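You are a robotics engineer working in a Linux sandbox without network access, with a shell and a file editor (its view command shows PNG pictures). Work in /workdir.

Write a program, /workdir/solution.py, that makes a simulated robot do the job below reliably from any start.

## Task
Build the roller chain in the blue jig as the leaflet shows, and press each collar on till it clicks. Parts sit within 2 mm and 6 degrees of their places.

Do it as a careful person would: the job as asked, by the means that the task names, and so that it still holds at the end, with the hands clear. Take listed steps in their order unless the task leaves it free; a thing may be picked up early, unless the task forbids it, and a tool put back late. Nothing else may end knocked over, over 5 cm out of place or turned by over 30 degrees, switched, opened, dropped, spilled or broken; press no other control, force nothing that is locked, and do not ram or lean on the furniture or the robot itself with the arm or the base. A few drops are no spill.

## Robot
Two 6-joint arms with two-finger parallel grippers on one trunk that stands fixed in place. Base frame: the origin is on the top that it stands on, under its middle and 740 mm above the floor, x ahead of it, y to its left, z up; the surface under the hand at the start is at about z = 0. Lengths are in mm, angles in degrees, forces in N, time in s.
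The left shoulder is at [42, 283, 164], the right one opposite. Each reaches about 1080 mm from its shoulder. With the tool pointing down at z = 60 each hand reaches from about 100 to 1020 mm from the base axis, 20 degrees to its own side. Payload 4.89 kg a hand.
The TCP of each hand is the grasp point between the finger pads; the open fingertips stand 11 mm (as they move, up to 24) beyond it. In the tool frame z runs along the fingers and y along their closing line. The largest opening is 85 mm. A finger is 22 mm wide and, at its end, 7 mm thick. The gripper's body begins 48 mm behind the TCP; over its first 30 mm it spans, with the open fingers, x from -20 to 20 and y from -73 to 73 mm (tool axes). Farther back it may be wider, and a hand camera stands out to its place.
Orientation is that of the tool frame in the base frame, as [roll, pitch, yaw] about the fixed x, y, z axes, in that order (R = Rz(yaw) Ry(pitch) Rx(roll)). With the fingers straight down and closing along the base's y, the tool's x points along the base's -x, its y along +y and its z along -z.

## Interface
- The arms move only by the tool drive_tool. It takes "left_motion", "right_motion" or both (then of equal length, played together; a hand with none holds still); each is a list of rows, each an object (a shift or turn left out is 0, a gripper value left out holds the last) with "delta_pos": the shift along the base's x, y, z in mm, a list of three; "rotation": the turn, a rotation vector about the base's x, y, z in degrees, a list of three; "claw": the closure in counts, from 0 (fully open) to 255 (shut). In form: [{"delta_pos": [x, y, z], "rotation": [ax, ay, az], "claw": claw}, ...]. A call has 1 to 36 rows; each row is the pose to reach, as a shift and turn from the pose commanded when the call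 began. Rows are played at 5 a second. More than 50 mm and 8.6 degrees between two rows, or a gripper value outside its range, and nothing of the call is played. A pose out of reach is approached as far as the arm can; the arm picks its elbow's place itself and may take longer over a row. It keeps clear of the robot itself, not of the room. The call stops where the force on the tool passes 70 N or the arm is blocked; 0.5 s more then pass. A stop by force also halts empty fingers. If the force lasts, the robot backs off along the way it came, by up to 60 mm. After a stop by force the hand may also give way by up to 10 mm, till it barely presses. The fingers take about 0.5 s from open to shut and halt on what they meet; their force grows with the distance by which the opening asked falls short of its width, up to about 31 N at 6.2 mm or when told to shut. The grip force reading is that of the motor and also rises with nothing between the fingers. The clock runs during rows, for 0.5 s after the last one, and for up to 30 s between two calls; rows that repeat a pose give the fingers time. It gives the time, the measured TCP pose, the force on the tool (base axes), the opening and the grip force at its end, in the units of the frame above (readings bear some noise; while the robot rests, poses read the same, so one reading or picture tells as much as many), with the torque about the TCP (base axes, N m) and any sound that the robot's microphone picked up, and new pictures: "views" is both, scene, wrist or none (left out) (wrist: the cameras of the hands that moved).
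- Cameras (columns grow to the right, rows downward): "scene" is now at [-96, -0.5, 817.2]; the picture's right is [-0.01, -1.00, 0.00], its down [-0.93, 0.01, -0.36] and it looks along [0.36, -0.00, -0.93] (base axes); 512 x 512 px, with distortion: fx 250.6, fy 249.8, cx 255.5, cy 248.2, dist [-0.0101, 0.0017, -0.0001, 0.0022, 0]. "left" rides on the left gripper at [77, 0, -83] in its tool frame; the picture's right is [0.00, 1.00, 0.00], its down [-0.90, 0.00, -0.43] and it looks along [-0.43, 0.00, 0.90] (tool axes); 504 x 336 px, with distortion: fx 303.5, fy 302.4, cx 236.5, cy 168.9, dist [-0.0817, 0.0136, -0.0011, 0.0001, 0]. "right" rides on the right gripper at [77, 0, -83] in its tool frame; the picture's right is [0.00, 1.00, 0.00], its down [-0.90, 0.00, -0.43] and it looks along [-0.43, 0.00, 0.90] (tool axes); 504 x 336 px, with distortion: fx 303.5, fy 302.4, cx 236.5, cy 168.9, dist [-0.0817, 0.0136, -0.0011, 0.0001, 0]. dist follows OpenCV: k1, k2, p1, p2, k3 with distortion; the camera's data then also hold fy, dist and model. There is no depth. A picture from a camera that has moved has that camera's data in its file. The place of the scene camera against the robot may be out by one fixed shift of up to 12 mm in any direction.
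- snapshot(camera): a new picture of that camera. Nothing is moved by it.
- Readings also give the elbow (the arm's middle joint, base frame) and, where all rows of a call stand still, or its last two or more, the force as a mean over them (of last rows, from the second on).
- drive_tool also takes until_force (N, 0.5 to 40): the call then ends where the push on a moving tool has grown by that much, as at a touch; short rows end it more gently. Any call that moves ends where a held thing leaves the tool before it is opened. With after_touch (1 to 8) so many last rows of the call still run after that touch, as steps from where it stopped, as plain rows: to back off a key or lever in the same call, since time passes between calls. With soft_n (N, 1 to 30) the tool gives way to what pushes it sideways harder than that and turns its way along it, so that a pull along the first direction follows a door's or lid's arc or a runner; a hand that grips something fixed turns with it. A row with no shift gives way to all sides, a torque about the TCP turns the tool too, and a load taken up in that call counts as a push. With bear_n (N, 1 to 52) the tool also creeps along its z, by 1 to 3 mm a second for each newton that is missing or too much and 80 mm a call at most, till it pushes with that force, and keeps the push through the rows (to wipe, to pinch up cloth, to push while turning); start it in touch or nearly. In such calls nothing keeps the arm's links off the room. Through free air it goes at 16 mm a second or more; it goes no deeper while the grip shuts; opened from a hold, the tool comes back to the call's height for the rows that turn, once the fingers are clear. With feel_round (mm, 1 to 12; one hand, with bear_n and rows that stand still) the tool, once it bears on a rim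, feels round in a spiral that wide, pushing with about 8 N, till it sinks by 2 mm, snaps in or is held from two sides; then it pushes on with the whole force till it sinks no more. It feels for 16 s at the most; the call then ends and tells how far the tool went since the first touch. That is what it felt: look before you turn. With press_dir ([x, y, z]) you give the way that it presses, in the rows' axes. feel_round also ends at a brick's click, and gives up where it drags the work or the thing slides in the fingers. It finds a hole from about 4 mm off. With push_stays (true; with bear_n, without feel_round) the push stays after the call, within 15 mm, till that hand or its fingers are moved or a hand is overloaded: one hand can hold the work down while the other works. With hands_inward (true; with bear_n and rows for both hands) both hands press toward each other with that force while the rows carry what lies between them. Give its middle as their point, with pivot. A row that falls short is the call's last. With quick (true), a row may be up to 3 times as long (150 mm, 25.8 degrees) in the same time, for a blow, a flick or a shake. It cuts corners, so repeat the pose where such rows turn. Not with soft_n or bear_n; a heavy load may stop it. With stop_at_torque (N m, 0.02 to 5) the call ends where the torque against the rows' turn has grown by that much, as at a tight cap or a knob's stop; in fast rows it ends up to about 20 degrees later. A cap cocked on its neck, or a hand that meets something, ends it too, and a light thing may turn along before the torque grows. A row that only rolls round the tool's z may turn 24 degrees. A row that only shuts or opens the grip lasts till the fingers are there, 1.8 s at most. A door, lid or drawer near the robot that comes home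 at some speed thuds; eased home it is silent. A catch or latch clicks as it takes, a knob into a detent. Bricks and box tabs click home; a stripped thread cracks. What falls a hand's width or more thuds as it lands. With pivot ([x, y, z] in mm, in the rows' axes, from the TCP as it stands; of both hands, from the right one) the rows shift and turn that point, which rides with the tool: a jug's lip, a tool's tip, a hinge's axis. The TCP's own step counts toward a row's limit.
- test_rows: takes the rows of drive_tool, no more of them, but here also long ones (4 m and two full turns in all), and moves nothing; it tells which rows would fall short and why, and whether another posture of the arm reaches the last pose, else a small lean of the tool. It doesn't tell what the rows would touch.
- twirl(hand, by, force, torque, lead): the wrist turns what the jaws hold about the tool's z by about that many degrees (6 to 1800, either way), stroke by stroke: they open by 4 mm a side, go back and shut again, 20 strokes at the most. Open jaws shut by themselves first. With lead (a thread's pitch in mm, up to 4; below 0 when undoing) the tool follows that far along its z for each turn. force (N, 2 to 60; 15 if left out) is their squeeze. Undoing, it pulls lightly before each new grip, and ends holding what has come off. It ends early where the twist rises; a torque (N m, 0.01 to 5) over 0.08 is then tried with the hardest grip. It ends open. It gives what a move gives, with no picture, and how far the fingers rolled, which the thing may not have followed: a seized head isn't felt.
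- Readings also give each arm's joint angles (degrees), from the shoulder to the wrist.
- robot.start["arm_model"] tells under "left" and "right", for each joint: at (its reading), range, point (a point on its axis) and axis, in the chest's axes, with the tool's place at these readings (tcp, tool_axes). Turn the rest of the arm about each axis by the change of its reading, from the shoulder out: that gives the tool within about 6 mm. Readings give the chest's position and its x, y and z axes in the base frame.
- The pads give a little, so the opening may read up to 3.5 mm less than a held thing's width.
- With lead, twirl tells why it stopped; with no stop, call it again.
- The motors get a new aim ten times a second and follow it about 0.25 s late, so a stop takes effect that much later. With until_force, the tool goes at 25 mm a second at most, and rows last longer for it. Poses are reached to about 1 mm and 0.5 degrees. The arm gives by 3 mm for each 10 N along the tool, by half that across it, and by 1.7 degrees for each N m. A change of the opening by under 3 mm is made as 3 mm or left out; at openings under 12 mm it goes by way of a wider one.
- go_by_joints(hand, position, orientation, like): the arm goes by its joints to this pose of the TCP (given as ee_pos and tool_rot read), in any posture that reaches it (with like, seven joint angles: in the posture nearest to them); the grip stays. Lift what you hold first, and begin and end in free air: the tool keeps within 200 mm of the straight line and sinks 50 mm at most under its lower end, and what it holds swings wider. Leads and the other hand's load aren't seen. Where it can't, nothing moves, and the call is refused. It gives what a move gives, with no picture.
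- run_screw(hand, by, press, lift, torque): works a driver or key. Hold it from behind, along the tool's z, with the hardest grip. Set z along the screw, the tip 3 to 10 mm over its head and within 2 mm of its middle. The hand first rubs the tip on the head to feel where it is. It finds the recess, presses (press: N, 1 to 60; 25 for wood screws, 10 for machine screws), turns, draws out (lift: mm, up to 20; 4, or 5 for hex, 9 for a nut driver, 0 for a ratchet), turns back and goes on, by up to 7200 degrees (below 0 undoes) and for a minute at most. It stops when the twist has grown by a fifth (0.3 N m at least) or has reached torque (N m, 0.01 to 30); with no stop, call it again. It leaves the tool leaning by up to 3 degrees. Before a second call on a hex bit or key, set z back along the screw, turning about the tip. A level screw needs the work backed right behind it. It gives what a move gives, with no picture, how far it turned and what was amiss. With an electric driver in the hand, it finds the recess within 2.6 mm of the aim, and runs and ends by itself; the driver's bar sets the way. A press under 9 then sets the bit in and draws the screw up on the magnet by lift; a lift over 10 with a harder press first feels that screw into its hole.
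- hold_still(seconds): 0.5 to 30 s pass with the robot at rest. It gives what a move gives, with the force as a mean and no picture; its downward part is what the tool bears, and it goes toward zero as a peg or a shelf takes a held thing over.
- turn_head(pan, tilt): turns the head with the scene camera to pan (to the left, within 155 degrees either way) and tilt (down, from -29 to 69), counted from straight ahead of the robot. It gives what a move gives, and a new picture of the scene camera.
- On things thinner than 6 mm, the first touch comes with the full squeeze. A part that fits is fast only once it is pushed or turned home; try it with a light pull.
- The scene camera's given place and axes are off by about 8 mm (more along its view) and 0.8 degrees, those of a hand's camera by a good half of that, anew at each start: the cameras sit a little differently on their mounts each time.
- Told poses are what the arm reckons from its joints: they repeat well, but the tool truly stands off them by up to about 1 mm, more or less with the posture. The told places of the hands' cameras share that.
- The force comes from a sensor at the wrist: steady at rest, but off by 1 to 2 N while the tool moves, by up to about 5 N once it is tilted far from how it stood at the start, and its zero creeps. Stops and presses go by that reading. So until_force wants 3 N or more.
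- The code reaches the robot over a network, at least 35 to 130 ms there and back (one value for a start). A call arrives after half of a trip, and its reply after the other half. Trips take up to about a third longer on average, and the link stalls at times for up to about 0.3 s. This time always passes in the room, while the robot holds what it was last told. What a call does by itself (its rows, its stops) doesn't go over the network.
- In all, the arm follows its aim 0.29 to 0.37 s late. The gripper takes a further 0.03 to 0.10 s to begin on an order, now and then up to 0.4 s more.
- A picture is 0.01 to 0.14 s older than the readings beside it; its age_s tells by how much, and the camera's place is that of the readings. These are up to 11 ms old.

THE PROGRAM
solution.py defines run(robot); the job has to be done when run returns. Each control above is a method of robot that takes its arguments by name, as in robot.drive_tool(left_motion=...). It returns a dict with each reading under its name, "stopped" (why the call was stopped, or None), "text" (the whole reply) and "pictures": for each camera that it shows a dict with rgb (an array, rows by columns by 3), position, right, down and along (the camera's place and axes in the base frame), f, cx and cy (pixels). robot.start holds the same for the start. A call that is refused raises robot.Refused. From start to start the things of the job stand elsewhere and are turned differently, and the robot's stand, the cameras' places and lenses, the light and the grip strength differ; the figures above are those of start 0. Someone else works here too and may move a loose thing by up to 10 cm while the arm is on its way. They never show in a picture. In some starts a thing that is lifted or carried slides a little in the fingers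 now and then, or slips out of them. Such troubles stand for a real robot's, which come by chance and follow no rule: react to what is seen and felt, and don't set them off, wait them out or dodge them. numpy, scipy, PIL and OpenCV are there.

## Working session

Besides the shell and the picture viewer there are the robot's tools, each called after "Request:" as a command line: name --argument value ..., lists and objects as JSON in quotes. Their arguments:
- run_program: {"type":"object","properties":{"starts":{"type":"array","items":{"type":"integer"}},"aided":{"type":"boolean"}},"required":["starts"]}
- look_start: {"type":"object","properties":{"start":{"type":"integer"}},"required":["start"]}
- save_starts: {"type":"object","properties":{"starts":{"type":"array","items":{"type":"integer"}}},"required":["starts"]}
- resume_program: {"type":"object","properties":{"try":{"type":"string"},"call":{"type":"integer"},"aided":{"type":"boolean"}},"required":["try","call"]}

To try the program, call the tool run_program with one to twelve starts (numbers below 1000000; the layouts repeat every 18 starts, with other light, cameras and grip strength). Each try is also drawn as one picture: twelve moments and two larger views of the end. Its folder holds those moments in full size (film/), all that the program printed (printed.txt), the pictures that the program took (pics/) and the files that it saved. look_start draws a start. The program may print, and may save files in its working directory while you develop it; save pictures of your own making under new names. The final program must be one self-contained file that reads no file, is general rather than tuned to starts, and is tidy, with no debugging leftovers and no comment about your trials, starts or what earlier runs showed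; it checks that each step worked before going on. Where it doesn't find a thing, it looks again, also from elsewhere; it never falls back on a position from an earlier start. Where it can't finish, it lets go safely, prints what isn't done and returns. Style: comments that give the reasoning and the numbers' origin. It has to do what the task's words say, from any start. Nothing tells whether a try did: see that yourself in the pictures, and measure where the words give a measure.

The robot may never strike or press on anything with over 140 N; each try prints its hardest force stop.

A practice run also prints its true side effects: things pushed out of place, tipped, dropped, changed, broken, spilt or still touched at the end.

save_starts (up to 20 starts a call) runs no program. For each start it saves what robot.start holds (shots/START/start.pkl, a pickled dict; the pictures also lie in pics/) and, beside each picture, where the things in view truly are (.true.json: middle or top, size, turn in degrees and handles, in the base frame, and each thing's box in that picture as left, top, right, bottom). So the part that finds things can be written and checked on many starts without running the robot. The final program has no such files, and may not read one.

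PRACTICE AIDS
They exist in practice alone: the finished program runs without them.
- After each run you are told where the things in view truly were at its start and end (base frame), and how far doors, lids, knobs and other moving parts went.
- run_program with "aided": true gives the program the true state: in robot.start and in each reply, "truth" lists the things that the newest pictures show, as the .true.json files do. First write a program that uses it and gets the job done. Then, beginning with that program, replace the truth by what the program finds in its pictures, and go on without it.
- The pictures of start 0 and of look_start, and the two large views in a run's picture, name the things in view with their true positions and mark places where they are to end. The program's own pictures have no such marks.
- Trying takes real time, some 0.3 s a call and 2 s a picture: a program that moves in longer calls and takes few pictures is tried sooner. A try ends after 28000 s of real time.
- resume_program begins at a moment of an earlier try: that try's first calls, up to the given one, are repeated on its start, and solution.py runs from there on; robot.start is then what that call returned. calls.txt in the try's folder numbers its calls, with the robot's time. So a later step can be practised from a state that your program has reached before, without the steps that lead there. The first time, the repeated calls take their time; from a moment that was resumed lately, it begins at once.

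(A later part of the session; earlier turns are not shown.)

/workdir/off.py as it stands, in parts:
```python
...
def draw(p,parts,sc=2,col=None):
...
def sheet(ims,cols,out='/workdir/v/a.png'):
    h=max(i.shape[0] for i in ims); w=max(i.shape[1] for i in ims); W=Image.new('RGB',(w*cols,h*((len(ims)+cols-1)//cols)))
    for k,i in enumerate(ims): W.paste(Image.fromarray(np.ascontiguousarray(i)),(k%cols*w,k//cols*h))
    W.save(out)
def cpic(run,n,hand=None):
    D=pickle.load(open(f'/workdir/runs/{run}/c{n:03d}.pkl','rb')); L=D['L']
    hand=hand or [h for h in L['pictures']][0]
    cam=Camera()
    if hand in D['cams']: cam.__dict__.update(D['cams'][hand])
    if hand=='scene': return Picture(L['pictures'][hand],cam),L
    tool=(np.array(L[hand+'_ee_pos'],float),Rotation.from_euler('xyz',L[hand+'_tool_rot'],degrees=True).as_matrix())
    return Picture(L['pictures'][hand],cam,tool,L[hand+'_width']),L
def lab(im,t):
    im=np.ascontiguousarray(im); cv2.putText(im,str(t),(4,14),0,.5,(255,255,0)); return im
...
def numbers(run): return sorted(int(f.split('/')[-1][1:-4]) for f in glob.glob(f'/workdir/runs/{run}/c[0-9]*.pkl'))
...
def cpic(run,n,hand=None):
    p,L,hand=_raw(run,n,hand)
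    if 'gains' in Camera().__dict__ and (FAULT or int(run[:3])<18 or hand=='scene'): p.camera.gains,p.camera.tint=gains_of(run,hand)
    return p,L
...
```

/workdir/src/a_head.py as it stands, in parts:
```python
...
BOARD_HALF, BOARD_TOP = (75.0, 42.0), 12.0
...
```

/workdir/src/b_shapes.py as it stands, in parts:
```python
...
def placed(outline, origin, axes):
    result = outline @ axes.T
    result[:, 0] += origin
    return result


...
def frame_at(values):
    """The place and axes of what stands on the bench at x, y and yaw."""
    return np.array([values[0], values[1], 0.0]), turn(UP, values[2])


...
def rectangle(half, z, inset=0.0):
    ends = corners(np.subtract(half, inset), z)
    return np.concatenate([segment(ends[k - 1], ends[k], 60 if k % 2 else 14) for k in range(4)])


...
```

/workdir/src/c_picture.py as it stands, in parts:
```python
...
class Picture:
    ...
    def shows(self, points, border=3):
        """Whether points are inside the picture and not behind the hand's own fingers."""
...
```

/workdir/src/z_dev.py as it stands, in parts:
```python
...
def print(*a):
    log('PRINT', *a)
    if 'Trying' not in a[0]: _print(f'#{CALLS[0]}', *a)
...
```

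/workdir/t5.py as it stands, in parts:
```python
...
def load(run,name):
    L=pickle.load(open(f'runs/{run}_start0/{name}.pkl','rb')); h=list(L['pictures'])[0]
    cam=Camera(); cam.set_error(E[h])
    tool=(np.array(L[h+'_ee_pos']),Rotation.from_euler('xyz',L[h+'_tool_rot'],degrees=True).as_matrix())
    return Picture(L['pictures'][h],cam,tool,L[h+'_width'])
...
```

```bash
cd /workdir && sed -n 1,290p src/i_job.py
```

```text
# ---------------------------------------------------------------------------------------------
# The job
# ---------------------------------------------------------------------------------------------

# The leaflet's steps, as each part's seat in the jig's frame.
SEATS = [Part(kind, np.array([x, 0.0, z]), np.eye(3)) for kind, places, z in (
    ("pin", POCKETS, POCKET_FLOOR), ("plate", (-50, 50), JIG_TOP), ("link", (-100, 0, 100), 18.2),
    ("plate", (-50, 50), 38.3), ("collar", POCKETS, 42.4)) for x in places]
NEEDED = Counter(seat.kind for seat in SEATS)
PIN_TOP = POCKET_FLOOR + HEIGHT["pin"]
TRIES = 30  # steps for one seat, which include clearing the jig and standing parts up
LOOKS = 110  # searching views for one seat: enough to go over the whole mat twice
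DETOUR = 80  # what it costs to set a part aside first; it rises each time, lest that go on for ever


def cramp(room):
    """What it costs to have only so much room."""
    return max(0.0, COMFORT - room) ** 2 / 5 if room > 2 else math.inf


def like(pose, others, distance, angle):
    """How many of the other poses are within that distance and that yaw of this one."""
    return sum(np.linalg.norm(pose[:3] - other[:3]) < distance and abs(wrap(pose[3] - other[3])) < angle
               for other in others)


def tried_on(part, attempts):
    """The poses of those attempts that left the part where it is."""
    return [pose for place, pose in attempts if gap(place, part.middle) < 12]


class Job:
    def __init__(self, robot):
        self.robot, self.arms = robot, Arms(robot)
        self.bench = self.cells = self.mat = self.unsearched = None
        self.held = self.grasp = None  # the part in the tool frame, and how it was taken
        self.jigs = {}  # the jig as each arm reckons it
        self.used_views, self.failed_views = [], []  # poses not to repeat
        self.failed_grasps, self.nudges = [], []  # the same, each with where the part was
        self.filled, self.clicks = [], {}  # seats, and for each collar that was pressed whether it clicked
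        self.looks_left, self.detour = LOOKS, DETOUR
        self.shaken = False  # something has fallen near the jig

    # ----- Getting to know the bench -----

    def prepare(self):
        arms = self.arms
        arms.wake()
        scene, jig = self.find_jig()
        self.bench = arms.bench = Bench(scene, jig)
        # The left arm goes first: it has no wall beside it, and the wall's place isn't yet sure.
        arms.swing("right", IDLE_SWING)
        arms.hand = "left"
        pictures = self.calibrate(jig)
        align(scene, self.jigs["left"])
        self.bench = arms.bench = Bench(scene, self.jigs["left"])
        self.cells = self.bench.points[::8, ::8]
        x, y = self.cells[..., 0], self.cells[..., 1]
        # Parts may lie anywhere on the mat before the leaflets, even just inside the fence.
        self.mat = (x > 10) & (x < 580) & (y < self.bench.jig[0][1] + 430)
        for leaflet in self.bench.leaflets:
            self.mat &= leaflet.distance(self.cells) > 0
        self.unsearched = 1.0 * self.mat
        for picture in pictures:
            self.note(picture)
        arms.use("right")
        for picture in self.calibrate(self.jigs["left"]):
            self.note(picture)

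    def find_jig(self):
        pan, tilt = self.robot.start["head pan, tilt"]
        for looks in ((), (pan - 20, tilt - 8), (pan + 20, tilt - 8), (0, 50)):
            reply = self.robot.turn_head(pan=looks[0], tilt=looks[1]) if looks else self.robot.snapshot(camera="scene")
            scene = Picture(reply["pictures"]["scene"], Camera())
            balance([scene])
            place = find_slab(scene, "blue", JIG_HALF, JIG_TOP)
            if place:
                return scene, frame_at(place)
        raise GiveUp("the jig wasn't found")

    def calibrate(self, jig):
        """Looks at the jig from three sides, and from places far apart along it, which fixes its yaw."""
        arms, hand = self.arms, self.arms.hand
        side, pictures = SIDE[hand], []
        views = ((20, 0, 200, 0), (0, -130 * side, 110, 0), (0, 130 * side, 110, 0), (0, 40 * side, 110, 90 * side),
                 (0, 0, 110, -90 * side))
        for lift in (0, 30):
            for x, y, z, yaw in views:
                nearby = (make_pose(jig[0] + (x + dx, y + dy * side, z + lift), yaw + turned)
                          for dx, dy, turned in sorted(product((0, 25, 50), range(0, 201, 25), (0, 20, -20)),
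                                                       key=lambda shift: np.abs(shift).sum()))
                view = next((pose for pose in nearby if arms.room(hand, pose) > 20), None)
                if view is not None:
                    arms.travel(view, lowest=110, look=True)
                    pictures.append(arms.picture)
            if len(pictures) >= 3:
                self.jigs[hand], agreement = calibrate(pictures, jig)
                if agreement > 0.7:
                    return pictures
        raise GiveUp(f"the {hand} hand's camera couldn't be calibrated on the jig")

    def view_quality(self, pose):
        """How well each cell shows from a pose: best a little ahead of the point under the camera."""
        best = pose[:3] - 10 * heading(pose[3])
        return np.exp(-((self.cells[..., :2] - best[:2]) ** 2).sum(2) / (0.85 * pose[2]) ** 2)

    def note(self, picture, close_to=None):
        seen, bare = self.bench.note(picture, close_to)
        empty = cv2.erode(bare.astype(np.uint8), disc(6))[::8, ::8] > 0
        quality = self.view_quality(pose_of(*picture.tool))
        self.unsearched *= np.where(empty, 0, 1 - quality * np.where(seen[::8, ::8], 0.9, 0.3))

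    def suspect(self, place):
        """A part has gone from here, and is most likely near."""
        near = np.exp(-((self.cells[..., :2] - place[:2]) ** 2).sum(2) / 130 ** 2)
        self.unsearched = np.maximum(self.unsearched, self.mat * 3 * near)

    def search(self):
        """Looks where most is still unseen, until all parts are known or nothing is left to see."""
        arms, bench = self.arms, self.bench
        while self.looks_left and NEEDED - Counter(part.kind for part in bench.trusted() + bench.built):
            views = []
            for x, y, yaw in product((120, 190, 260, 330, 400, 460), self.cells[0, ::4, 1], range(0, 360, 45)):
                pose = make_pose((x, y, 220), yaw)
                ahead = (self.cells - pose[:3]) @ heading(yaw)
                gain = (self.unsearched * self.view_quality(pose) * (ahead > -85)).sum()
                gain *= 0.3 ** like(pose, self.used_views, 40, 30)
                if gain > 2:
                    # In mm of travel, a look takes as long as 1500 and a change of hands as 3000.
                    way = gap(pose, arms.pose) + 2 * abs(unwound(arms.hand, pose)[3] - arms.pose[3])
                    views += [(gain / (1500 + way), arms.hand, pose), (gain / (1500 + 3000), OTHER[arms.hand], pose)]
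            views.sort(key=lambda view: -view[0])
            hand, pose = next(((hand, pose) for _, hand, pose in views if arms.room(hand, pose) > 20), (None, None))
            if hand is None:
                return
            self.used_views.append(pose)
            self.looks_left -= 1
            with suppress(NoWay):
                arms.use(hand)
                arms.travel(pose, opening=85, look=True)
                self.note(arms.picture)

    # ----- Taking a part -----

    def seating(self, hand, held, seat, yaw):
        """The cost and the pose of the best way to seat the held part, coming from that yaw."""
        return min(((cramp(self.arms.room(hand, pose)) + abs(unwound(hand, pose)[3] - yaw) / 60, pose)
                    for pose in seating_poses(held, seat.out_of(*self.jigs[hand]))), key=lambda way: way[0])

    def best_grasp(self, part, seat, hands=tuple(SIDE), least=1.0):
        """Weighs the room for arm and fingers, a change of hands and a detour over the mat."""
        arms, relief = self.arms, Relief(self.bench, part.middle, part)
        options = []
        for grasp in grasps_of(part):
            room = relief.room(grasp.pose, grasp.opening)
            if room < least:
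                continue
            grasp.cost += 2 * max(0.0, 8 - max(room, 0)) ** 1.5
            grasp.cost += 30 * like(grasp.pose, tried_on(part, self.failed_grasps), 15, 25)
            for hand in hands:
                turning = abs(unwound(hand, grasp.pose)[3] - arms.pose[3]) / 30 if hand == arms.hand else 25
                options.append(replace(grasp, hand=hand, cost=grasp.cost + turning))
        best = None
        for grasp in sorted(options, key=lambda grasp: grasp.cost):
            if best and grasp.cost > best.cost:
                break
            grasp.cost += cramp(min(arms.room(grasp.hand, at_height(grasp.pose, z), grasp.opening)
                                    for z in (grasp.pose[2], 70, 120)))
            if grasp.cost < (best.cost if best else math.inf) and seat:
                held = part.into(grasp.pose[:3], tool_axes(grasp.pose))
                yaw = unwound(grasp.hand, grasp.pose)[3]
                extra = self.seating(grasp.hand, held, seat, yaw)[0] if grasp.exact else math.inf
                grasp.exact, grasp.cost = extra < self.detour, grasp.cost + min(extra, self.detour)
            if grasp.cost < (best.cost if best else math.inf):
                best = grasp
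        return best

    def look_at(self, part, grasp, z):
        """A close look, from as nearly over the grasp as room and a clear sight allow.

        Gives the picture, and the part if it is found in it.
        """
        arms, bench = self.arms, self.bench
        arms.use(grasp.hand)
        relief, best = Relief(bench, part.middle, part), (math.inf, None)
        aside, lower = (0, 20, -20, 45, -45, 70, -70), (0, -40) if z > HOVER_Z + 40 else (0, 30)
        offsets = np.array(list(product(aside, aside, lower, range(-180, 180, 30), {0, grasp.pose[4]})))
        for offset in sorted(offsets, key=lambda offset: abs(offset).sum()):
            pose, cost = make_pose((*part.middle[:2], z), grasp.pose[3]) + offset, abs(offset).sum() / 10
            if cost < best[0]:
                cost += cramp(arms.room(grasp.hand, pose, grasp.opening)) + 20 * like(pose, self.failed_views, 50, 50)
            if cost < best[0]:
                view = bench.overviews[-1].foreseen((pose[:3], tool_axes(pose)), grasp.opening)
                cost += 80 * (relief.hidden(part, view.eye) + 1 - view.shows(part.body, border=15).mean())
                best = (cost, pose) if cost < best[0] else best
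        if best[1] is None:
            raise Trouble(f"there is no room to look at the {part.kind}")
        self.failed_views.append(best[1])
        arms.travel(best[1], opening=grasp.opening, look=True)
        picture = arms.picture
        self.note(picture, close_to=part.middle)
        again = [other for other in bench.loose if other.kind == part.kind and gap(other.middle, part.middle) < 25]
        return picture, min(again, key=lambda other: gap(other.middle, part.middle), default=None)

    def examine(self, part, seat):
        """The part as measured from close by."""
        bench = self.bench

        def plan():
            # What hasn't been seen from close by counts as an obstacle, so the fingers' room is no bar yet.
            grasp = self.best_grasp(part, seat, least=-math.inf)
            if grasp is None:
                bench.refuted.append(part)
                raise Trouble(f"the {part.kind} is out of reach")
            return grasp

        earlier = list(self.failed_views)
        far, found = self.look_at(part, plan(), 190)
        if found:
            part = found
            near, found = self.look_at(part, plan(), HOVER_Z)
            bench.loose = [other for other in bench.loose if other is not found]
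            found = measure([far, near], found or part, bench.floors(part))
        if not found or found.score < 0.55:
            bench.refuted.append(part)
            self.suspect(part.middle)
            raise Trouble(f"the {part.kind} isn't where it was")
        self.failed_views = earlier
        bench.loose.append(found)
        return found

    def best_push(self, part):
        """The pose from which to push a part free, and by how much: along itself, along what is near it or aslant."""
        arms, relief = self.arms, Relief(self.bench, part.middle, part, by_feel=False)

        def jam(shift):
            """How deep the part would be pushed into things, which would then be shoved along."""
            return float(np.clip(-relief.clearance(part.body + shift, part.body[:, 2] + 2).min(), 0, 4))

        @cache
        def outcome(shift):
            grasp = self.best_grasp(part.moved(shift), None)
            return (min(grasp.cost, 240) if grasp else 300) / 3

        ways = {*(bearing(part.axes[:, 2 if part.kind == "pin" else 0]) + np.arange(0, 360, 30))}
        for _, (place, axes) in self.bench.fixtures():
            ways.update(bearing(axes[:, 0]) + np.arange(0, 360, 90) if gap(place, part.middle) < 220 else ())
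        pushes, earlier = [], tried_on(part, self.nudges)
        for ahead in map(heading, ways):
            steps = np.arange(0, 49, 6)[:, None] * ahead
            jams = np.cumsum([max(0.0, jam(step) - jam(0)) for step in steps])
            for start in pushes_of(part, ahead):
                if relief.room(start, 0) >= 1:
                    rubs = np.cumsum([max(0.0, 3 - relief.room(start + np.r_[step, 0, 0], 0)) ** 2 for step in steps])
                    costs = 6 * jams + 3 * rubs + abs(start[4]) / 2 + 30 * like(start, earlier, 20, 360)
                    pushes += [(costs[k] + 0.6 * k, start, steps[k]) for k in (3, 5, 8)]
        best = (math.inf, None, 0 * UP)
        for cost, start, shift in sorted(pushes, key=lambda push: push[0]):
            if cost < best[0]:
                cost += cramp(min(arms.room(arms.hand, at_height(start + np.r_[step, 0, 0], z))
                                  for step in (0 * shift, shift) for z in (start[2], HOVER_Z))) / 4
            if cost < best[0] and cost + outcome(tuple(shift)) < best[0]:
                best = (cost + outcome(tuple(shift)), start, shift)
        return best[1:]

    def nudge(self, part):
        """Frees a part that can't be gripped: the shut fingertips push it to where it can be."""
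        arms, bench = self.arms, self.bench
        bench.loose.remove(part)
        start, shift = self.best_push(part)
        bench.loose.append(part.moved(shift / 2))
        if start is None:
            raise Trouble(f"there is no room to take the {part.kind}")
        self.nudges.append((part.middle, start))
        start = unwound(arms.hand, start)
        arms.travel(at_height(start, start[2] + HEIGHT[part.kind] + 15), opening=0)
        # The height of a part that leans is unsure, so the floor beside it is felt for.
        arms.go(at_height(start, start[2] - 3 * (1 < part.lean < 50)), step=5, touch=4)
        if arms.tool()[0][2] < start[2] + 3:
            arms.go(arms.pose + np.r_[shift, 0, 0], step=5, touch=8)
            arms.go(arms.pose - np.r_[shift / 10, 0, 0])
        arms.rise()

    def take(self, part, seat):
        """Picks the part up, for that seat if there is one."""
        arms, bench = self.arms, self.bench
        part = self.examine(part, seat)
        grasp = self.best_grasp(part, seat, [arms.hand])
        # Where it won't come, pushes take turns with two grasps each.
        if grasp is None or len(tried_on(part, self.failed_grasps)) > 2 + 2 * len(tried_on(part, self.nudges)):
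```

```bash
cd /workdir && sed -n 290,545p src/i_job.py; cat src/z_dev.py off.py res.py
```

```text
        if grasp is None or len(tried_on(part, self.failed_grasps)) > 2 + 2 * len(tried_on(part, self.nudges)):
            self.nudge(part)
            raise Trouble(f"the {part.kind} had to be pushed free")
        pose = unwound(arms.hand, grasp.pose)
        self.failed_grasps.append((part.middle, pose))
        arms.travel(at_height(pose, pose[2] + HEIGHT[part.kind] + 15), opening=grasp.opening)
        # A floor that was only estimated is felt for.
        if arms.go(at_height(pose, pose[2] - 5 * (part.floor > 1 and not grasp.exact)), step=5, touch=5):
            # Fingers that met a floor but are well down the part's sides can still lift it.
            short = arms.tool()[0][2] - pose[2]
            tips = pose[2] + short + (finger_points(grasp.width) @ tool_axes(pose)[2]).min()
            if short > 3 and (short > 8 or tips > part.body[:, 2].max() - 2):
                raise Trouble(f"the fingers met something on the way to the {part.kind}")
            grasp.exact &= short <= 3
        try:
            arms.grip(grasp.width, grasp.width if grasp.exact else min(grasp.width, WIDTH[part.kind]))
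        except Trouble:
            arms.release(grasp.opening)
            raise
        bench.loose.remove(part)
        self.held, self.grasp = squared(part.into(*arms.tool())), grasp

    # ----- Putting it down -----

    @property
    def carrying_height(self):
        return max(HOVER_Z, CLEAR_Z + np.linalg.norm(self.held.body[:, ::2], axis=1).max()
                   if abs(self.grasp.pose[4]) > 10 else CLEAR_Z + self.held.body[:, 2].max())

    def free_place(self, pitch):
        """The nearest pose that puts the held part on free mat, where the left arm reaches it well."""
        def can_be_stood_up(pose):
            grasp = self.best_grasp(settled(self.held.out_of(pose[:3], tool_axes(pose))), None, least=6)
            return grasp is not None and grasp.rights and grasp.cost < 70

        arms, bench, level = self.arms, self.bench, hanging(self.held, pitch)
        fingers = finger_points(arms.width) @ tool_axes(make_pose((0, 0, 0), 0, pitch))[2]
        offset = -np.r_[level.middle[:2], min(level.floor, fingers.min())]
        space = cv2.distanceTransform(bench.bare.astype(np.uint8), cv2.DIST_L2, 5)[::8, ::8] * bench.CELL
        for other in bench.loose:
            space = np.minimum(space, np.linalg.norm(self.cells[..., None, :2] - other.body[::4, :2], axis=3).min(2))
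        space -= 0 if level.kind in ROUND else PITCH / 2
        costs = np.linalg.norm(self.cells - arms.pose[:3] * (1, 1, 0), axis=2) + 12 * np.maximum(0, 55 - space)
        for spot in self.cells[space > 25][np.argsort(costs[space > 25])]:
            if min(arms.room("left", make_pose(spot + z * UP, yaw)) for z in (30, 130) for yaw in (0, -90)) < COMFORT:
                continue
            poses = [unwound(arms.hand, make_pose(spot + turn(UP, yaw) @ offset, yaw, pitch))
                     for yaw in arms.pose[3] + np.arange(0, 360, 20)]
            poses = [pose for pose in poses
                     if all(arms.room(arms.hand, at_height(pose, z), arms.width) > 18 for z in (pose[2], 120))]
            relief = Relief(bench, spot) if poses else None
            for pose in sorted(poses, key=lambda pose: abs(pose[3] - arms.pose[3])):
                if relief.room(pose, self.grasp.opening) > 6 and (not level.lying or can_be_stood_up(pose)):
                    return pose
        return None

    def set_aside(self):
        """Stands the held part upright on the mat; where the arm can't lean so far, it is only moved."""
        arms, pitch = self.arms, float(np.clip(upright_pitch(self.held), *PITCH_RANGE))
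        pitches = (pitch, 0.8 * pitch, self.grasp.pose[4]) if self.grasp.rights else (self.grasp.pose[4],)
        pose = next((pose for pose in map(self.free_place, pitches) if pose is not None), None)
        if pose is None:
            raise Trouble("there is no free place on the mat")
        arms.travel(at_height(pose, pose[2] + 14), self.carrying_height)
        arms.go(at_height(pose, pose[2] - 8), step=2.5, touch=4)
        self.bench.loose.append(settled(self.held.out_of(*arms.tool())))
        self.let_go()
        self.detour += DETOUR / 2
        arms.rise()

    def let_go(self):
        """A grasp counts as failed until it has brought its part to a place."""
        self.arms.release(self.grasp.opening)
        self.failed_grasps.pop()

    def has_slid(self):
        """Whether the newest picture shows the held part elsewhere in the fingers than it was taken."""
        picture = self.arms.picture
        expected = self.held.out_of(*picture.tool)
        found = fit_part([picture], expected, (2, 0.4, 0.3, 0, 4, 0.5), (5, 3, 2, 1.5), picture.tool[1])
        moved = np.linalg.norm(picture.pixels(found.body) - picture.pixels(expected.body), axis=1)
        return found.score < 0.55 or moved.mean() > 4

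    def insert(self, seat):
        """Lowers the held part on to its seat by feel and lets go, unless it has slid or won't go on."""
        arms, kind = self.arms, self.held.kind
        pose = unwound(arms.hand, self.seating(arms.hand, self.held, seat, arms.pose[3])[1])
        way_in = JIG_TOP - POCKET_FLOOR if kind == "pin" else PIN_TOP - seat.origin[2]
        arms.clicked = False
        try:
            arms.travel(at_height(pose, self.carrying_height), self.carrying_height, look=True)
            if self.has_slid():
                raise Trouble(f"the {kind} has slid in the fingers")
            # The part's place is least sure along the fingers' width, so a miss is sought there first.
            for shift in ((0, 0), (1, 0), (-1, 0), (0, 0.8), (0, -0.8), (2, 0), (-2, 0)):
                aim = pose + np.r_[tool_axes(pose)[:, :2] @ shift * (0.8 if kind == "pin" else 1.3), 0, 0]
                over = at_height(aim, pose[2] + way_in + 5)
                arms.go(over)
                arms.go(at_height(aim, pose[2] - 2), step=3, touch=6)
                # A pin that missed stands 3.8 mm higher, on the pocket's rim; the others 12 mm or more.
                if arms.tool()[0][2] - pose[2] < (2.6 if kind == "pin" else 4):
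                    break
                arms.rise(over[2])
            else:
                raise Trouble(f"the {kind} wouldn't go on to its seat")
            self.let_go()
        except Slipped:
            # Lost over its seat, it may have dropped on to it.
            if gap(arms.pose, pose) > 30:
                raise
            self.shaken = True
        arms.rise()
        arms.go(at_height(pose, HOVER_Z), opening=self.grasp.opening, look=True)
        if not self.sits(seat):
            raise Slipped(f"the {kind} isn't on its seat")
        self.set_filled([*self.filled, seat])

    def sits(self, seat):
        """Whether the newest picture shows a part on that seat."""
        picture, target = self.arms.picture, seat.out_of(*self.jigs[self.arms.hand])
        found = fit_part([picture], target, (1.5, 1.5, 0, 0, 0, 0 if seat.kind in ROUND else 2), (4, 3, 2, 1.5))
        # An empty pocket or a bare pin has round edges too, but not the part's colour.
        colour = picture.at(picture.colour(COLOUR[seat.kind]), found.origin + FACE[seat.kind] @ found.axes.T)
        return found.score > 0.58 and colour.mean() > 0.5 and gap(found.origin, target.origin) < 2.2

    def set_filled(self, seats):
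        self.filled, self.bench.built = seats, [seat.out_of(*self.bench.jig) for seat in seats]
        self.looks_left, self.detour = LOOKS, DETOUR

    def over(self, seat):
        """A roomy pose over a seat for the working hand, turned as little as need be."""
        arms = self.arms
        place = seat.out_of(*self.jigs[arms.hand]).origin
        poses = [unwound(arms.hand, make_pose((*place[:2], HOVER_Z), yaw))
                 for yaw in arms.pose[3] + np.arange(0, 360, 30)]
        return min(poses, key=lambda pose: cramp(arms.room(arms.hand, pose)) + abs(pose[3] - arms.pose[3]) / 30)

    def check_pins(self):
        """A falling part may have knocked over a pin that no plate holds yet."""
        for seat in self.filled:
            held = any(other.kind == "plate" and gap(other.origin, seat.origin) < PITCH for other in self.filled)
            if seat.kind == "pin" and not held:
                self.arms.travel(self.over(seat), opening=85, look=True)
                if not self.sits(seat):
                    self.set_filled([other for other in self.filled if other is not seat])
                    self.suspect(self.arms.pose)
        self.shaken = False

    def press(self, seat):
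        """A gripped collar slides in the pads before it clicks, so the fingertips push on its top."""
        arms = self.arms
        pose = at_height(self.over(seat), seat.top[2] + tip_reach(0))
        # Collars click at about 21 N; 40 N is the most that a touch may be set to.
        for force in (30, 36, 40):
            if arms.clicked:
                break
            arms.travel(at_height(pose, pose[2] + 10), opening=2 * SHANK_RADIUS + 3)
            # The arm gives 0.3 mm for each N, so the aim lies that much deeper.
            arms.go(at_height(pose, pose[2] - 0.3 * force - 4), step=1.5, touch=force)
            arms.rise()
        self.clicks[seat] = arms.clicked

    # ----- The steps -----

    def handiest(self, parts, seat):
        def cost(part):
            grasp = self.best_grasp(part, seat, least=-math.inf)
            unsure = 200 * (1 - part.score) + 100 * self.bench.doubt(part)
            return grasp.cost + gap(part.middle, self.arms.pose) / 40 + unsure if grasp else math.inf
        return min(parts, key=cost)

    def work_on(self, seat):
        """Does the next thing that this seat needs."""
        arms, bench = self.arms, self.bench
        if arms.holding:
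            return self.set_aside()
        if seat in self.filled:
            return self.press(seat)
        self.search()
        if not any(part.kind == seat.kind for part in bench.trusted()):
            self.unsearched = 1.0 * self.mat
            self.search()
        wanted = {other.kind for other in SEATS if other not in self.filled}
        blocking = [part for part in bench.trusted() if part.kind in wanted and bench.in_the_way(part)]
        parts = [part for part in bench.loose if part.kind == seat.kind]
        if blocking:
            self.take(self.handiest(blocking, None), None)
        elif self.shaken:
            self.check_pins()
        elif parts:
            self.take(self.handiest(parts, seat), seat)
            if self.grasp.exact:
                self.insert(seat)
        else:
            raise GiveUp(f"no {seat.kind} was found")

    def next_seat(self):
        done = {kind: self.clicks if kind == "collar" else self.filled for kind in NEEDED}
        return next((seat for seat in SEATS if seat not in done[seat.kind]), None)

    def build(self):
        """Works on the first seat of the leaflet that isn't done, until none is left."""
        tries = Counter()
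        while seat := self.next_seat():
            tries[seat] += 1
            if tries[seat] > TRIES:
                raise GiveUp(f"a {seat.kind} couldn't be put in")
            try:
                self.work_on(seat)
            except Trouble as trouble:
                print(f"Trying again, as {trouble}.")
                if isinstance(trouble, Slipped):
                    self.suspect(self.arms.pose)
                    self.shaken |= gap(self.arms.pose, self.bench.jig[0]) < 200
                    if self.held.kind == "plate":
                        self.bench.plate_falls.append(self.arms.pose)
                with suppress(Trouble):
                    self.arms.rise()

    def finish(self):
        """Puts down what is still held, if need be right where the hand is, and parks."""
        arms = self.arms
        with suppress(Trouble):
            if arms.holding:
                self.set_aside()
        with suppress(Trouble):
            if arms.holding:
                arms.go(at_height(arms.pose, 10), step=4, touch=4)
        with suppress(Trouble):
            if arms.holding:
                arms.release(self.grasp.opening)
            arms.rise()
            if self.bench:
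                arms.travel(parked(arms.hand, 0))

    def report(self):
        missing = Counter(seat.kind for seat in SEATS if seat not in self.filled)
        silent = sum(seat.kind == "collar" and not self.clicks.get(seat) for seat in self.filled)
        faults = [f"{count} {kind}(s) not put in" for kind, count in missing.items()]
        faults += [f"{silent} collar(s) not heard to click"] if silent else []
        return f"Not done: {', '.join(faults)}." if faults else "The chain is built, and every collar clicked."


def run(robot):
    job = Job(robot)
    try:
        job.prepare()
        job.build()
    except (GiveUp, Trouble, robot.Refused) as reason:
        print(f"Giving up, as {reason}.")
    finally:
        job.finish()
    print(job.report())


# ======== development wrapper ========
import pickle, traceback, time as _time
np.set_printoptions(precision=1, suppress=True, linewidth=200)
LOG = []
def log(*a):
    LOG.append(' '.join(str(x) for x in a))
def _f(x):
    if isinstance(x, Part): return f"{x.kind}{x.middle.round(1).tolist()} y{bearing(x.axes[:,0]):.0f} l{x.lean:.0f} s{x.score:.2f}"
    if isinstance(x, Grasp): return f"G({x.hand} {x.pose.round(1).tolist()} o{x.opening} c{x.cost:.0f} {'E' if x.exact else 'rough'})"
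    if isinstance(x, np.ndarray): return str(x.round(1).tolist())
    if isinstance(x, Picture): return 'pic'
    if isinstance(x, (tuple, list)): return '(' + ', '.join(_f(y) for y in x) + ')'
    if isinstance(x, float): return f'{x:.2f}'
    return str(x)
LIMIT = [560]; CALLS = [0]; JOB = []; FRESH = [False]; RNG = []; DROP = 0.0
def dump():
    import copy
    j = copy.copy(JOB[0]); j.robot = None; j.arms = copy.copy(j.arms); j.arms.robot = None
    if j.bench is None: return
    j.bench = j.arms.bench = copy.copy(j.bench); j.bench.overviews = []
    def plain(o):
        if type(o).__module__ == __name__ or type(o).__name__ in ('Job', 'Arms', 'Bench', 'Leaflet', 'Part', 'Camera', 'Grasp'):
            return ('__obj__', type(o).__name__, plain(o.__dict__))
        if isinstance(o, dict): return {k: plain(v) for k, v in o.items() if k != 'pictures' and isinstance(k, str)}
        if type(o) in (list, tuple): return type(o)(plain(v) for v in o)
        return o
    import gzip
    with gzip.open(f's{CALLS[0]:03d}.pkl.gz', 'wb', 1) as f: pickle.dump(plain(j), f)
def _held(): return _f(JOB[0].held) + ' ' + _f(JOB[0].grasp)
def _wrap(owner, name, args=True):
    fn = getattr(owner, name) if isinstance(owner, type) else owner[name]
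    def w(*a, **k):
        b = a[1:] if isinstance(owner, type) else a
        try: r = fn(*a, **k)
        except Exception as e:
            log(f"#{CALLS[0]} {name}", _f(b) if args else '', 'RAISED', repr(e)); dump(); raise
        if name == 'take': FRESH[0] = True
        log(f"#{CALLS[0]} {name}", _f(b) if args else '', '->', _held() if name == 'take' else _f(r)); return r
    setattr(owner, name, w) if isinstance(owner, type) else owner.__setitem__(name, w)
for _n in ('look_at', 'take', 'nudge', 'set_aside', 'has_slid', 'insert', 'sits', 'press', 'handiest', 'check_pins'): _wrap(Job, _n)
for _n in ('measure', 'calibrate'): _wrap(globals(), _n, False)
class Spy:
    def __init__(s, r): s.r, s.start, s.Refused, s.n = r, r.start, r.Refused, 0
    def __getattr__(s, n):
        def f(**k):
            h = 'left' if 'left_motion' in k else 'right'
            s.n += 1
            if s.n == LIMIT[0]: raise GiveUp('dev limit')
            drop = n == 'drive_tool' and JOB[0].arms.holding and FRESH[0] and 'until_force' not in k and len(k[h + '_motion']) > 4
            if drop: FRESH[0] = False
            if drop and RNG[0].random() < DROP:
                rows = k[h + '_motion']; m = int(RNG[0].integers(3, min(len(rows), 11)))
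                rows = [dict(r) for r in rows[:m + 2]]
                for r in rows[m - 1:]: r['claw'] = claw_for(min(85, JOB[0].arms.holding + 12))
                s.r.drive_tool(**{h + '_motion': rows}, views='none')
                L = dict(s.r.drive_tool(**{h + '_motion': [{'claw': 255}] * 4}, views='wrist')); CALLS[0] += 2
                L['stopped'] = 'injected'; log('DROPPED', JOB[0].held.kind, [(t['centre'], t['yaw'], t['tilt']) for t in L.get('truth', []) if JOB[0].held.kind in t['name'] and 'centre' in t and gap(t['centre'], L[h + '_ee_pos']) < 100 and t['name'][-4:] not in ('rest', 'oard')])
            else:
                L = getattr(s.r, n)(**k); CALLS[0] += 1
            extra = [l[:130] for l in L['text'].split('\n') if l.startswith('heard') or 'out of reach' in l or (l.startswith('stopped') and 'as much as was asked' not in l)]
            if n == 'drive_tool':
                log(f"   #{CALLS[0]} t{L['time']:.0f} {h[0]} n{len(k[h+'_motion'])}", L[h + '_ee_pos'], f"y{wrap(L[h+'_tool_rot'][2]-180):.0f} w{L[h+'_width']}", 'F' + str(L[h + '_wrist_force']) if 'until_force' in k or 'bear_n' in k else '', 'TOUCH' if L['stopped'] else '', 'PIC' if L.get('pictures') else '', *extra)
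            if L.get('pictures'):
                pickle.dump({'L': L, 'cams': {h: c.__dict__ for h, c in JOB[0].arms.cameras.items()}}, open(f'c{CALLS[0]:03d}.pkl', 'wb'))
            return L
        return f
_init = Job.__init__
def _init2(self, robot): JOB.append(self); _init(self, robot)
Job.__init__ = _init2
_print = print
def print(*a):
    log('PRINT', *a)
    if 'Trying' not in a[0]: _print(f'#{CALLS[0]}', *a)
_run = run
def run(robot):
    RNG.append(np.random.default_rng(int(1000 * np.abs(robot.start['left_ee_pos']).sum())))
    try: _run(Spy(robot))
    except Exception: log(traceback.format_exc()); _print(traceback.format_exc()[-600:])
    finally:
        open('log.txt', 'w').write('\n'.join(LOG))
        j = JOB[0]; _print('time', j.arms.reply['time'], 'calls', CALLS[0])
        pickle.dump({'jigs': j.jigs, 'cams': {h: c.__dict__ for h, c in j.arms.cameras.items()}}, open('cal.pkl', 'wb'))
import glob,json,pickle,numpy as np,cv2,sys,time
from PIL import Image, ImageDraw
import lib0,data
from scipy.optimize import least_squares
src=''.join(open(f).read() for f in sorted(glob.glob('/workdir/src/[a-z]_*.py')) if not f.endswith('z_dev.py'))
exec(compile(src,'sol','exec'),globals())
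np.set_printoptions(precision=2,suppress=True,linewidth=160)
def tool_of(d):
    A=np.array([d['right'],d['down'],d['along']]); R=A.T@CAMERA_AXES
    return d['position']-R@CAMERA_PLACE,R
def pic(path,cam,opening=85.):
    d=lib0.load(path[:-4] if path.endswith('.png') else path); return Picture(d,cam,None if 'scene' in path else tool_of(d),opening)
def draw(p,parts,sc=2,col=None):
    im=cv2.resize(p.data['rgb'],None,fx=sc,fy=sc,interpolation=cv2.INTER_CUBIC)
    for q in parts:
        O=placed(seen_outline(p,q),q.origin,q.axes) if hasattr(q,'kind') else q
        U=(p.pixels(O[:,0])+.5)*sc-.5
        for u in U:
            if 0<=u[0]<im.shape[1]-1 and 0<=u[1]<im.shape[0]-1: im[int(round(u[1])),int(round(u[0]))]=col or (255,0,0)
        if hasattr(q,'kind'): cv2.putText(im,f'{q.kind[:3]} {q.score:.2f}',(int(U[:,0].max()),int(U[:,1].mean())),0,.4,(255,255,0))
    return im
def sheet(ims,cols,out='/workdir/v/a.png'):
    h=max(i.shape[0] for i in ims); w=max(i.shape[1] for i in ims); W=Image.new('RGB',(w*cols,h*((len(ims)+cols-1)//cols)))
    for k,i in enumerate(ims): W.paste(Image.fromarray(np.ascontiguousarray(i)),(k%cols*w,k//cols*h))
    W.save(out)
def cpic(run,n,hand=None):
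    D=pickle.load(open(f'/workdir/runs/{run}/c{n:03d}.pkl','rb')); L=D['L']
    hand=hand or [h for h in L['pictures']][0]
    cam=Camera()
    if hand in D['cams']: cam.__dict__.update(D['cams'][hand])
    if hand=='scene': return Picture(L['pictures'][hand],cam),L
    tool=(np.array(L[hand+'_ee_pos'],float),Rotation.from_euler('xyz',L[hand+'_tool_rot'],degrees=True).as_matrix())
    return Picture(L['pictures'][hand],cam,tool,L[hand+'_width']),L
def lab(im,t):
    im=np.ascontiguousarray(im); cv2.putText(im,str(t),(4,14),0,.5,(255,255,0)); return im
def state(run,n):
    import gzip
    def un(o):
        if type(o) is tuple and len(o)==3 and isinstance(o[0],str) and o[0]=='__obj__':
            x=object.__new__(globals()[o[1]]); x.__dict__.update(un(o[2])); return x
        if isinstance(o,dict): return {k:un(v) for k,v in o.items()}
        if type(o) in (list,tuple): return type(o)(un(v) for v in o)
        return o
    j=un(pickle.load(gzip.open(f'/workdir/runs/{run}/s{n:03d}.pkl.gz'))); j.arms.bench=j.bench; return j
NAMES={'chain pin':'pin','outer plate':'plate','roller link':'link','collar':'collar'}
def crop(p,c,half=45,sc=2,parts=()):
    u=p.pixels(np.array(c,float)); im=draw(p,parts,sc); x,y=(u*sc).astype(int); h=half*sc
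    im=np.pad(im,((h,h),(h,h),(0,0))); return np.ascontiguousarray(im[y:y+2*h,x:x+2*h])
def odd(runs,kind=None):
    for run in runs:
        for f in sorted(glob.glob(f'/workdir/runs/{run}/c[0-9]*.pkl')):
            n=int(f[-7:-4])
            if n<20: continue
            p,L=cpic(run,n)
            if p.tool is None: continue
            for t in L.get('truth',[]):
                if t['name'] in NAMES and 20<t['tilt']<160 and t['centre'][2]<50 and kind in(None,NAMES[t['name']]) and p.shows(np.array([t['centre']],float),15)[0]: yield run,n,p,t
# ---- camera faults for the benchmark, and gains for old runs ----
import os
FAULT=os.environ.get('FAULT','')
def degrade(rgb,seed=0):
    if not FAULT: return rgb
    x=rgb.astype(np.float32)
    for f in FAULT.split(','):
        k,v=f.split('='); v=float(v)
        if k in 'rgb': x[...,'rgb'.index(k)]*=v
        if k=='e': x*=v
        if k=='s': x=cv2.GaussianBlur(x,(0,0),v)
        if k=='n': x+=np.random.default_rng(seed).normal(0,v,x.shape)
    return x.clip(0,255).round().astype(np.uint8)
def _raw(run,n,hand=None):
    D=pickle.load(open(f'/workdir/runs/{run}/c{n:03d}.pkl','rb')); L=D['L']
    hand=hand or [h for h in L['pictures']][0]
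    L['pictures'][hand]['rgb']=degrade(L['pictures'][hand]['rgb'],n)
    cam=Camera()
    if hand in D['cams']: cam.__dict__.update(D['cams'][hand])
    if hand=='scene': return Picture(L['pictures'][hand],cam),L,hand
    tool=(np.array(L[hand+'_ee_pos'],float),Rotation.from_euler('xyz',L[hand+'_tool_rot'],degrees=True).as_matrix())
    return Picture(L['pictures'][hand],cam,tool,L[hand+'_width']),L,hand
def numbers(run): return sorted(int(f.split('/')[-1][1:-4]) for f in glob.glob(f'/workdir/runs/{run}/c[0-9]*.pkl'))
@cache
def first_pictures(run):
    P={}
    last=[int(l.split()[0][1:]) for l in open(f'/workdir/runs/{run}/log.txt') if ' calibrate ' in l]
    for n in numbers(run)[:30]:
        if last and n>last[-1]: break
        p,L,h=_raw(run,n); P.setdefault(h,[]).append(p)
    return {h:ps[:5] for h,ps in P.items()}
@cache
def gains_of(run,hand):
    ps=first_pictures(run)[hand]; cam=Camera(); cal=pickle.load(open(f'/workdir/runs/{run}/cal.pkl','rb'))
    if hand!='scene': cam.shift,cam.rotation=cal['cams'][hand]['shift'],cal['cams'][hand]['rotation']
    ps=[Picture(p.data,cam,p.tool,p.opening) for p in ps]; balance(ps)
    if hand!='scene':
        face=placed(np.concatenate([segment((-140,y,JIG_TOP),(140,y,JIG_TOP),30) for y in (-18,18)]),*cal['jigs'][hand])[:,0]
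        cam.tint=float(np.median(np.concatenate([p.at(p.chroma,face)[p.shows(face)] for p in ps])[:,0]))+.35
    return cam.gains,cam.tint
def cpic(run,n,hand=None):
    p,L,hand=_raw(run,n,hand)
    if 'gains' in Camera().__dict__ and (FAULT or int(run[:3])<18 or hand=='scene'): p.camera.gains,p.camera.tint=gains_of(run,hand)
    return p,L
def job_at(run):
    """A job after its survey, from a stored run."""
    class Stub: start=pickle.load(open('/workdir/shots/0/start.pkl','rb'))
    cal=pickle.load(open(f'/workdir/runs/{run}/cal.pkl','rb')); ns=numbers(run)
    scene,_=cpic(run,ns[0],'scene'); align(scene,cal['jigs']['left'])
    j=Job(Stub); j.bench=j.arms.bench=B=Bench(scene,cal['jigs']['left']); j.jigs=cal['jigs']
    j.cells=B.points[::8,::8]
    first=int(next(l for l in open(f'/workdir/runs/{run}/log.txt') if ' handiest ' in l).split()[0][1:])
    for n in ns[1:]:
        if n<=first:
            p,L=cpic(run,n)
            if p.tool[0][2]>150: B.note(p)
    j.arms.hand='left'; j.arms.aims['left']=(B.jig[0]+100*UP,tool_axes(make_pose((0,0,0),-90)))
    return j
# res.py DROP SEATS RUN:N ...: dev solution that goes on from the saved state sN of RUN
import sys,gzip,pickle,base64,subprocess
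from off import *
ALL=[]
for arg in sys.argv[3:]:
    run,n=arg.split(':'); n=int(n)
    S=pickle.load(gzip.open(f'runs/{run}/s{n:03d}.pkl.gz'))
    for h,c in S[2]['arms'][2]['cameras'].items():
        if 'gains' not in c[2]: c[2]['gains'],c[2]['tint']=gains_of(run,h)
    ALL.append((n,S))
S=ALL
subprocess.run(['./mk.sh',sys.argv[1]])
blob=base64.b64encode(gzip.compress(pickle.dumps(S))).decode()
open('solution.py','a').write('''
BLOB="%s"
def _run(robot):
    import base64,gzip
    def un(o):
        if type(o) is tuple and len(o)==3 and isinstance(o[0],str) and o[0]=='__obj__':
            x=object.__new__(globals()[o[1]]); x.__dict__.update(un(o[2])); return x
        if isinstance(o,dict): return {k:un(v) for k,v in o.items()}
        if type(o) in (list,tuple): return type(o)(un(v) for v in o)
        return o
    CALLS[0],old=min(un(pickle.loads(gzip.decompress(base64.b64decode(BLOB)))),key=lambda a:sum(np.linalg.norm(a[1].arms.tool(h)[0]-robot.start[h+'_ee_pos']) for h in SIDE)); job=Job(robot)
    arms=job.arms; arms.hand=old.arms.hand; arms.cameras=old.arms.cameras
    job.bench=arms.bench=old.bench; job.bench.refuted=[]; job.bench.plate_falls=[arms.pose]
    for k in ('cells','mat','unsearched','jigs'): setattr(job,k,getattr(old,k))
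    same=lambda a:next(s for s in SEATS if np.allclose(s.origin,a.origin))
    job.set_filled([same(s) for s in old.filled])
    job.clicks={s:True for s in job.filled if s.kind=='collar'}
    arms.rise(220,opening=85,look=True); job.bench.overviews=[arms.picture]*1
    for l in job.bench.leaflets: l.refine=lambda pictures:None
    job.suspect(arms.pose); job.note(arms.picture)
    STOP=len(job.filled)+%d
    if STOP<15:
        for s in SEATS[STOP:]: 
            if s.kind=='collar': job.clicks[s]=True
        del SEATS[STOP:]
    try: job.build()
    except (GiveUp,Trouble) as reason: print(f"Not done: {reason}.")
    job.finish(); print(f'{len(job.filled)} in')
def dump(): pass
LIMIT[0]=40
''' % (blob,int(sys.argv[2])))
```

```bash
cd /workdir && ls runs | tail -30 && cat > t46.py <<'EOF'
from off import *
# draw the true slabs' rims
run=sys.argv[1]; cal=pickle.load(open(f'runs/{run}/cal.pkl','rb')); ns=numbers(run)
ims=[]
for n in ns[1:]:
    p,L=cpic(run,n); h=list(L['pictures'])[0]
    if n<22: p.camera.__dict__.update(cal['cams'][h])
    for t in L['truth']:
        if t['name'] in ('white pin board',) and p.shows(np.array([t['centre']],float),40)[0] and len(ims)<6:
            print(n,t)
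            v=(*t['centre'][:2],t['yaw']+90)
            ims.append(lab(draw(p,[placed(rectangle(BOARD_HALF,z),*frame_at(v)) for z in (0,BOARD_TOP)],1),n))
sheet(ims,3)
EOF
python3 t46.py $(ls runs | grep 032_ | head -1)
```

```text
030_start78
030_start79
030_start80
030_start81
030_start82
030_start83
031_start100
031_start101
031_start103
031_start119
031_start84
031_start85
031_start86
031_start87
031_start88
031_start89
031_start93
031_start94
032_start103
032_start120
032_start121
032_start122
032_start123
032_start124
032_start125
032_start126
032_start127
032_start128
032_start129
032_start130
5 {'name': 'white pin board', 'centre': [263.0, 192.0, 9.0], 'size': [84.0, 150.0, 17.0], 'yaw': -88.0, 'tilt': 0, 'foot_top_z': [0.0, 17.0]}
14 {'name': 'white pin board', 'centre': [263.0, 192.0, 9.0], 'size': [84.0, 150.0, 17.0], 'yaw': -88.0, 'tilt': 0, 'foot_top_z': [0.0, 17.0]}
16 {'name': 'white pin board', 'centre': [263.0, 192.0, 9.0], 'size': [84.0, 150.0, 17.0], 'yaw': -88.0, 'tilt': 0, 'foot_top_z': [0.0, 17.0]}
22 {'name': 'white pin board', 'centre': [263.0, 192.0, 9.0], 'size': [84.0, 150.0, 17.0], 'yaw': -88.0, 'tilt': 0, 'foot_top_z': [0.0, 17.0]}
29 {'name': 'white pin board', 'centre': [263.0, 192.0, 9.0], 'size': [84.0, 150.0, 17.0], 'yaw': -88.0, 'tilt': 0, 'foot_top_z': [0.0, 17.0]}
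35 {'name': 'white pin board', 'centre': [263.0, 192.0, 9.0], 'size': [84.0, 150.0, 17.0], 'yaw': -88.0, 'tilt': 0, 'foot_top_z': [0.0, 17.0]}
```

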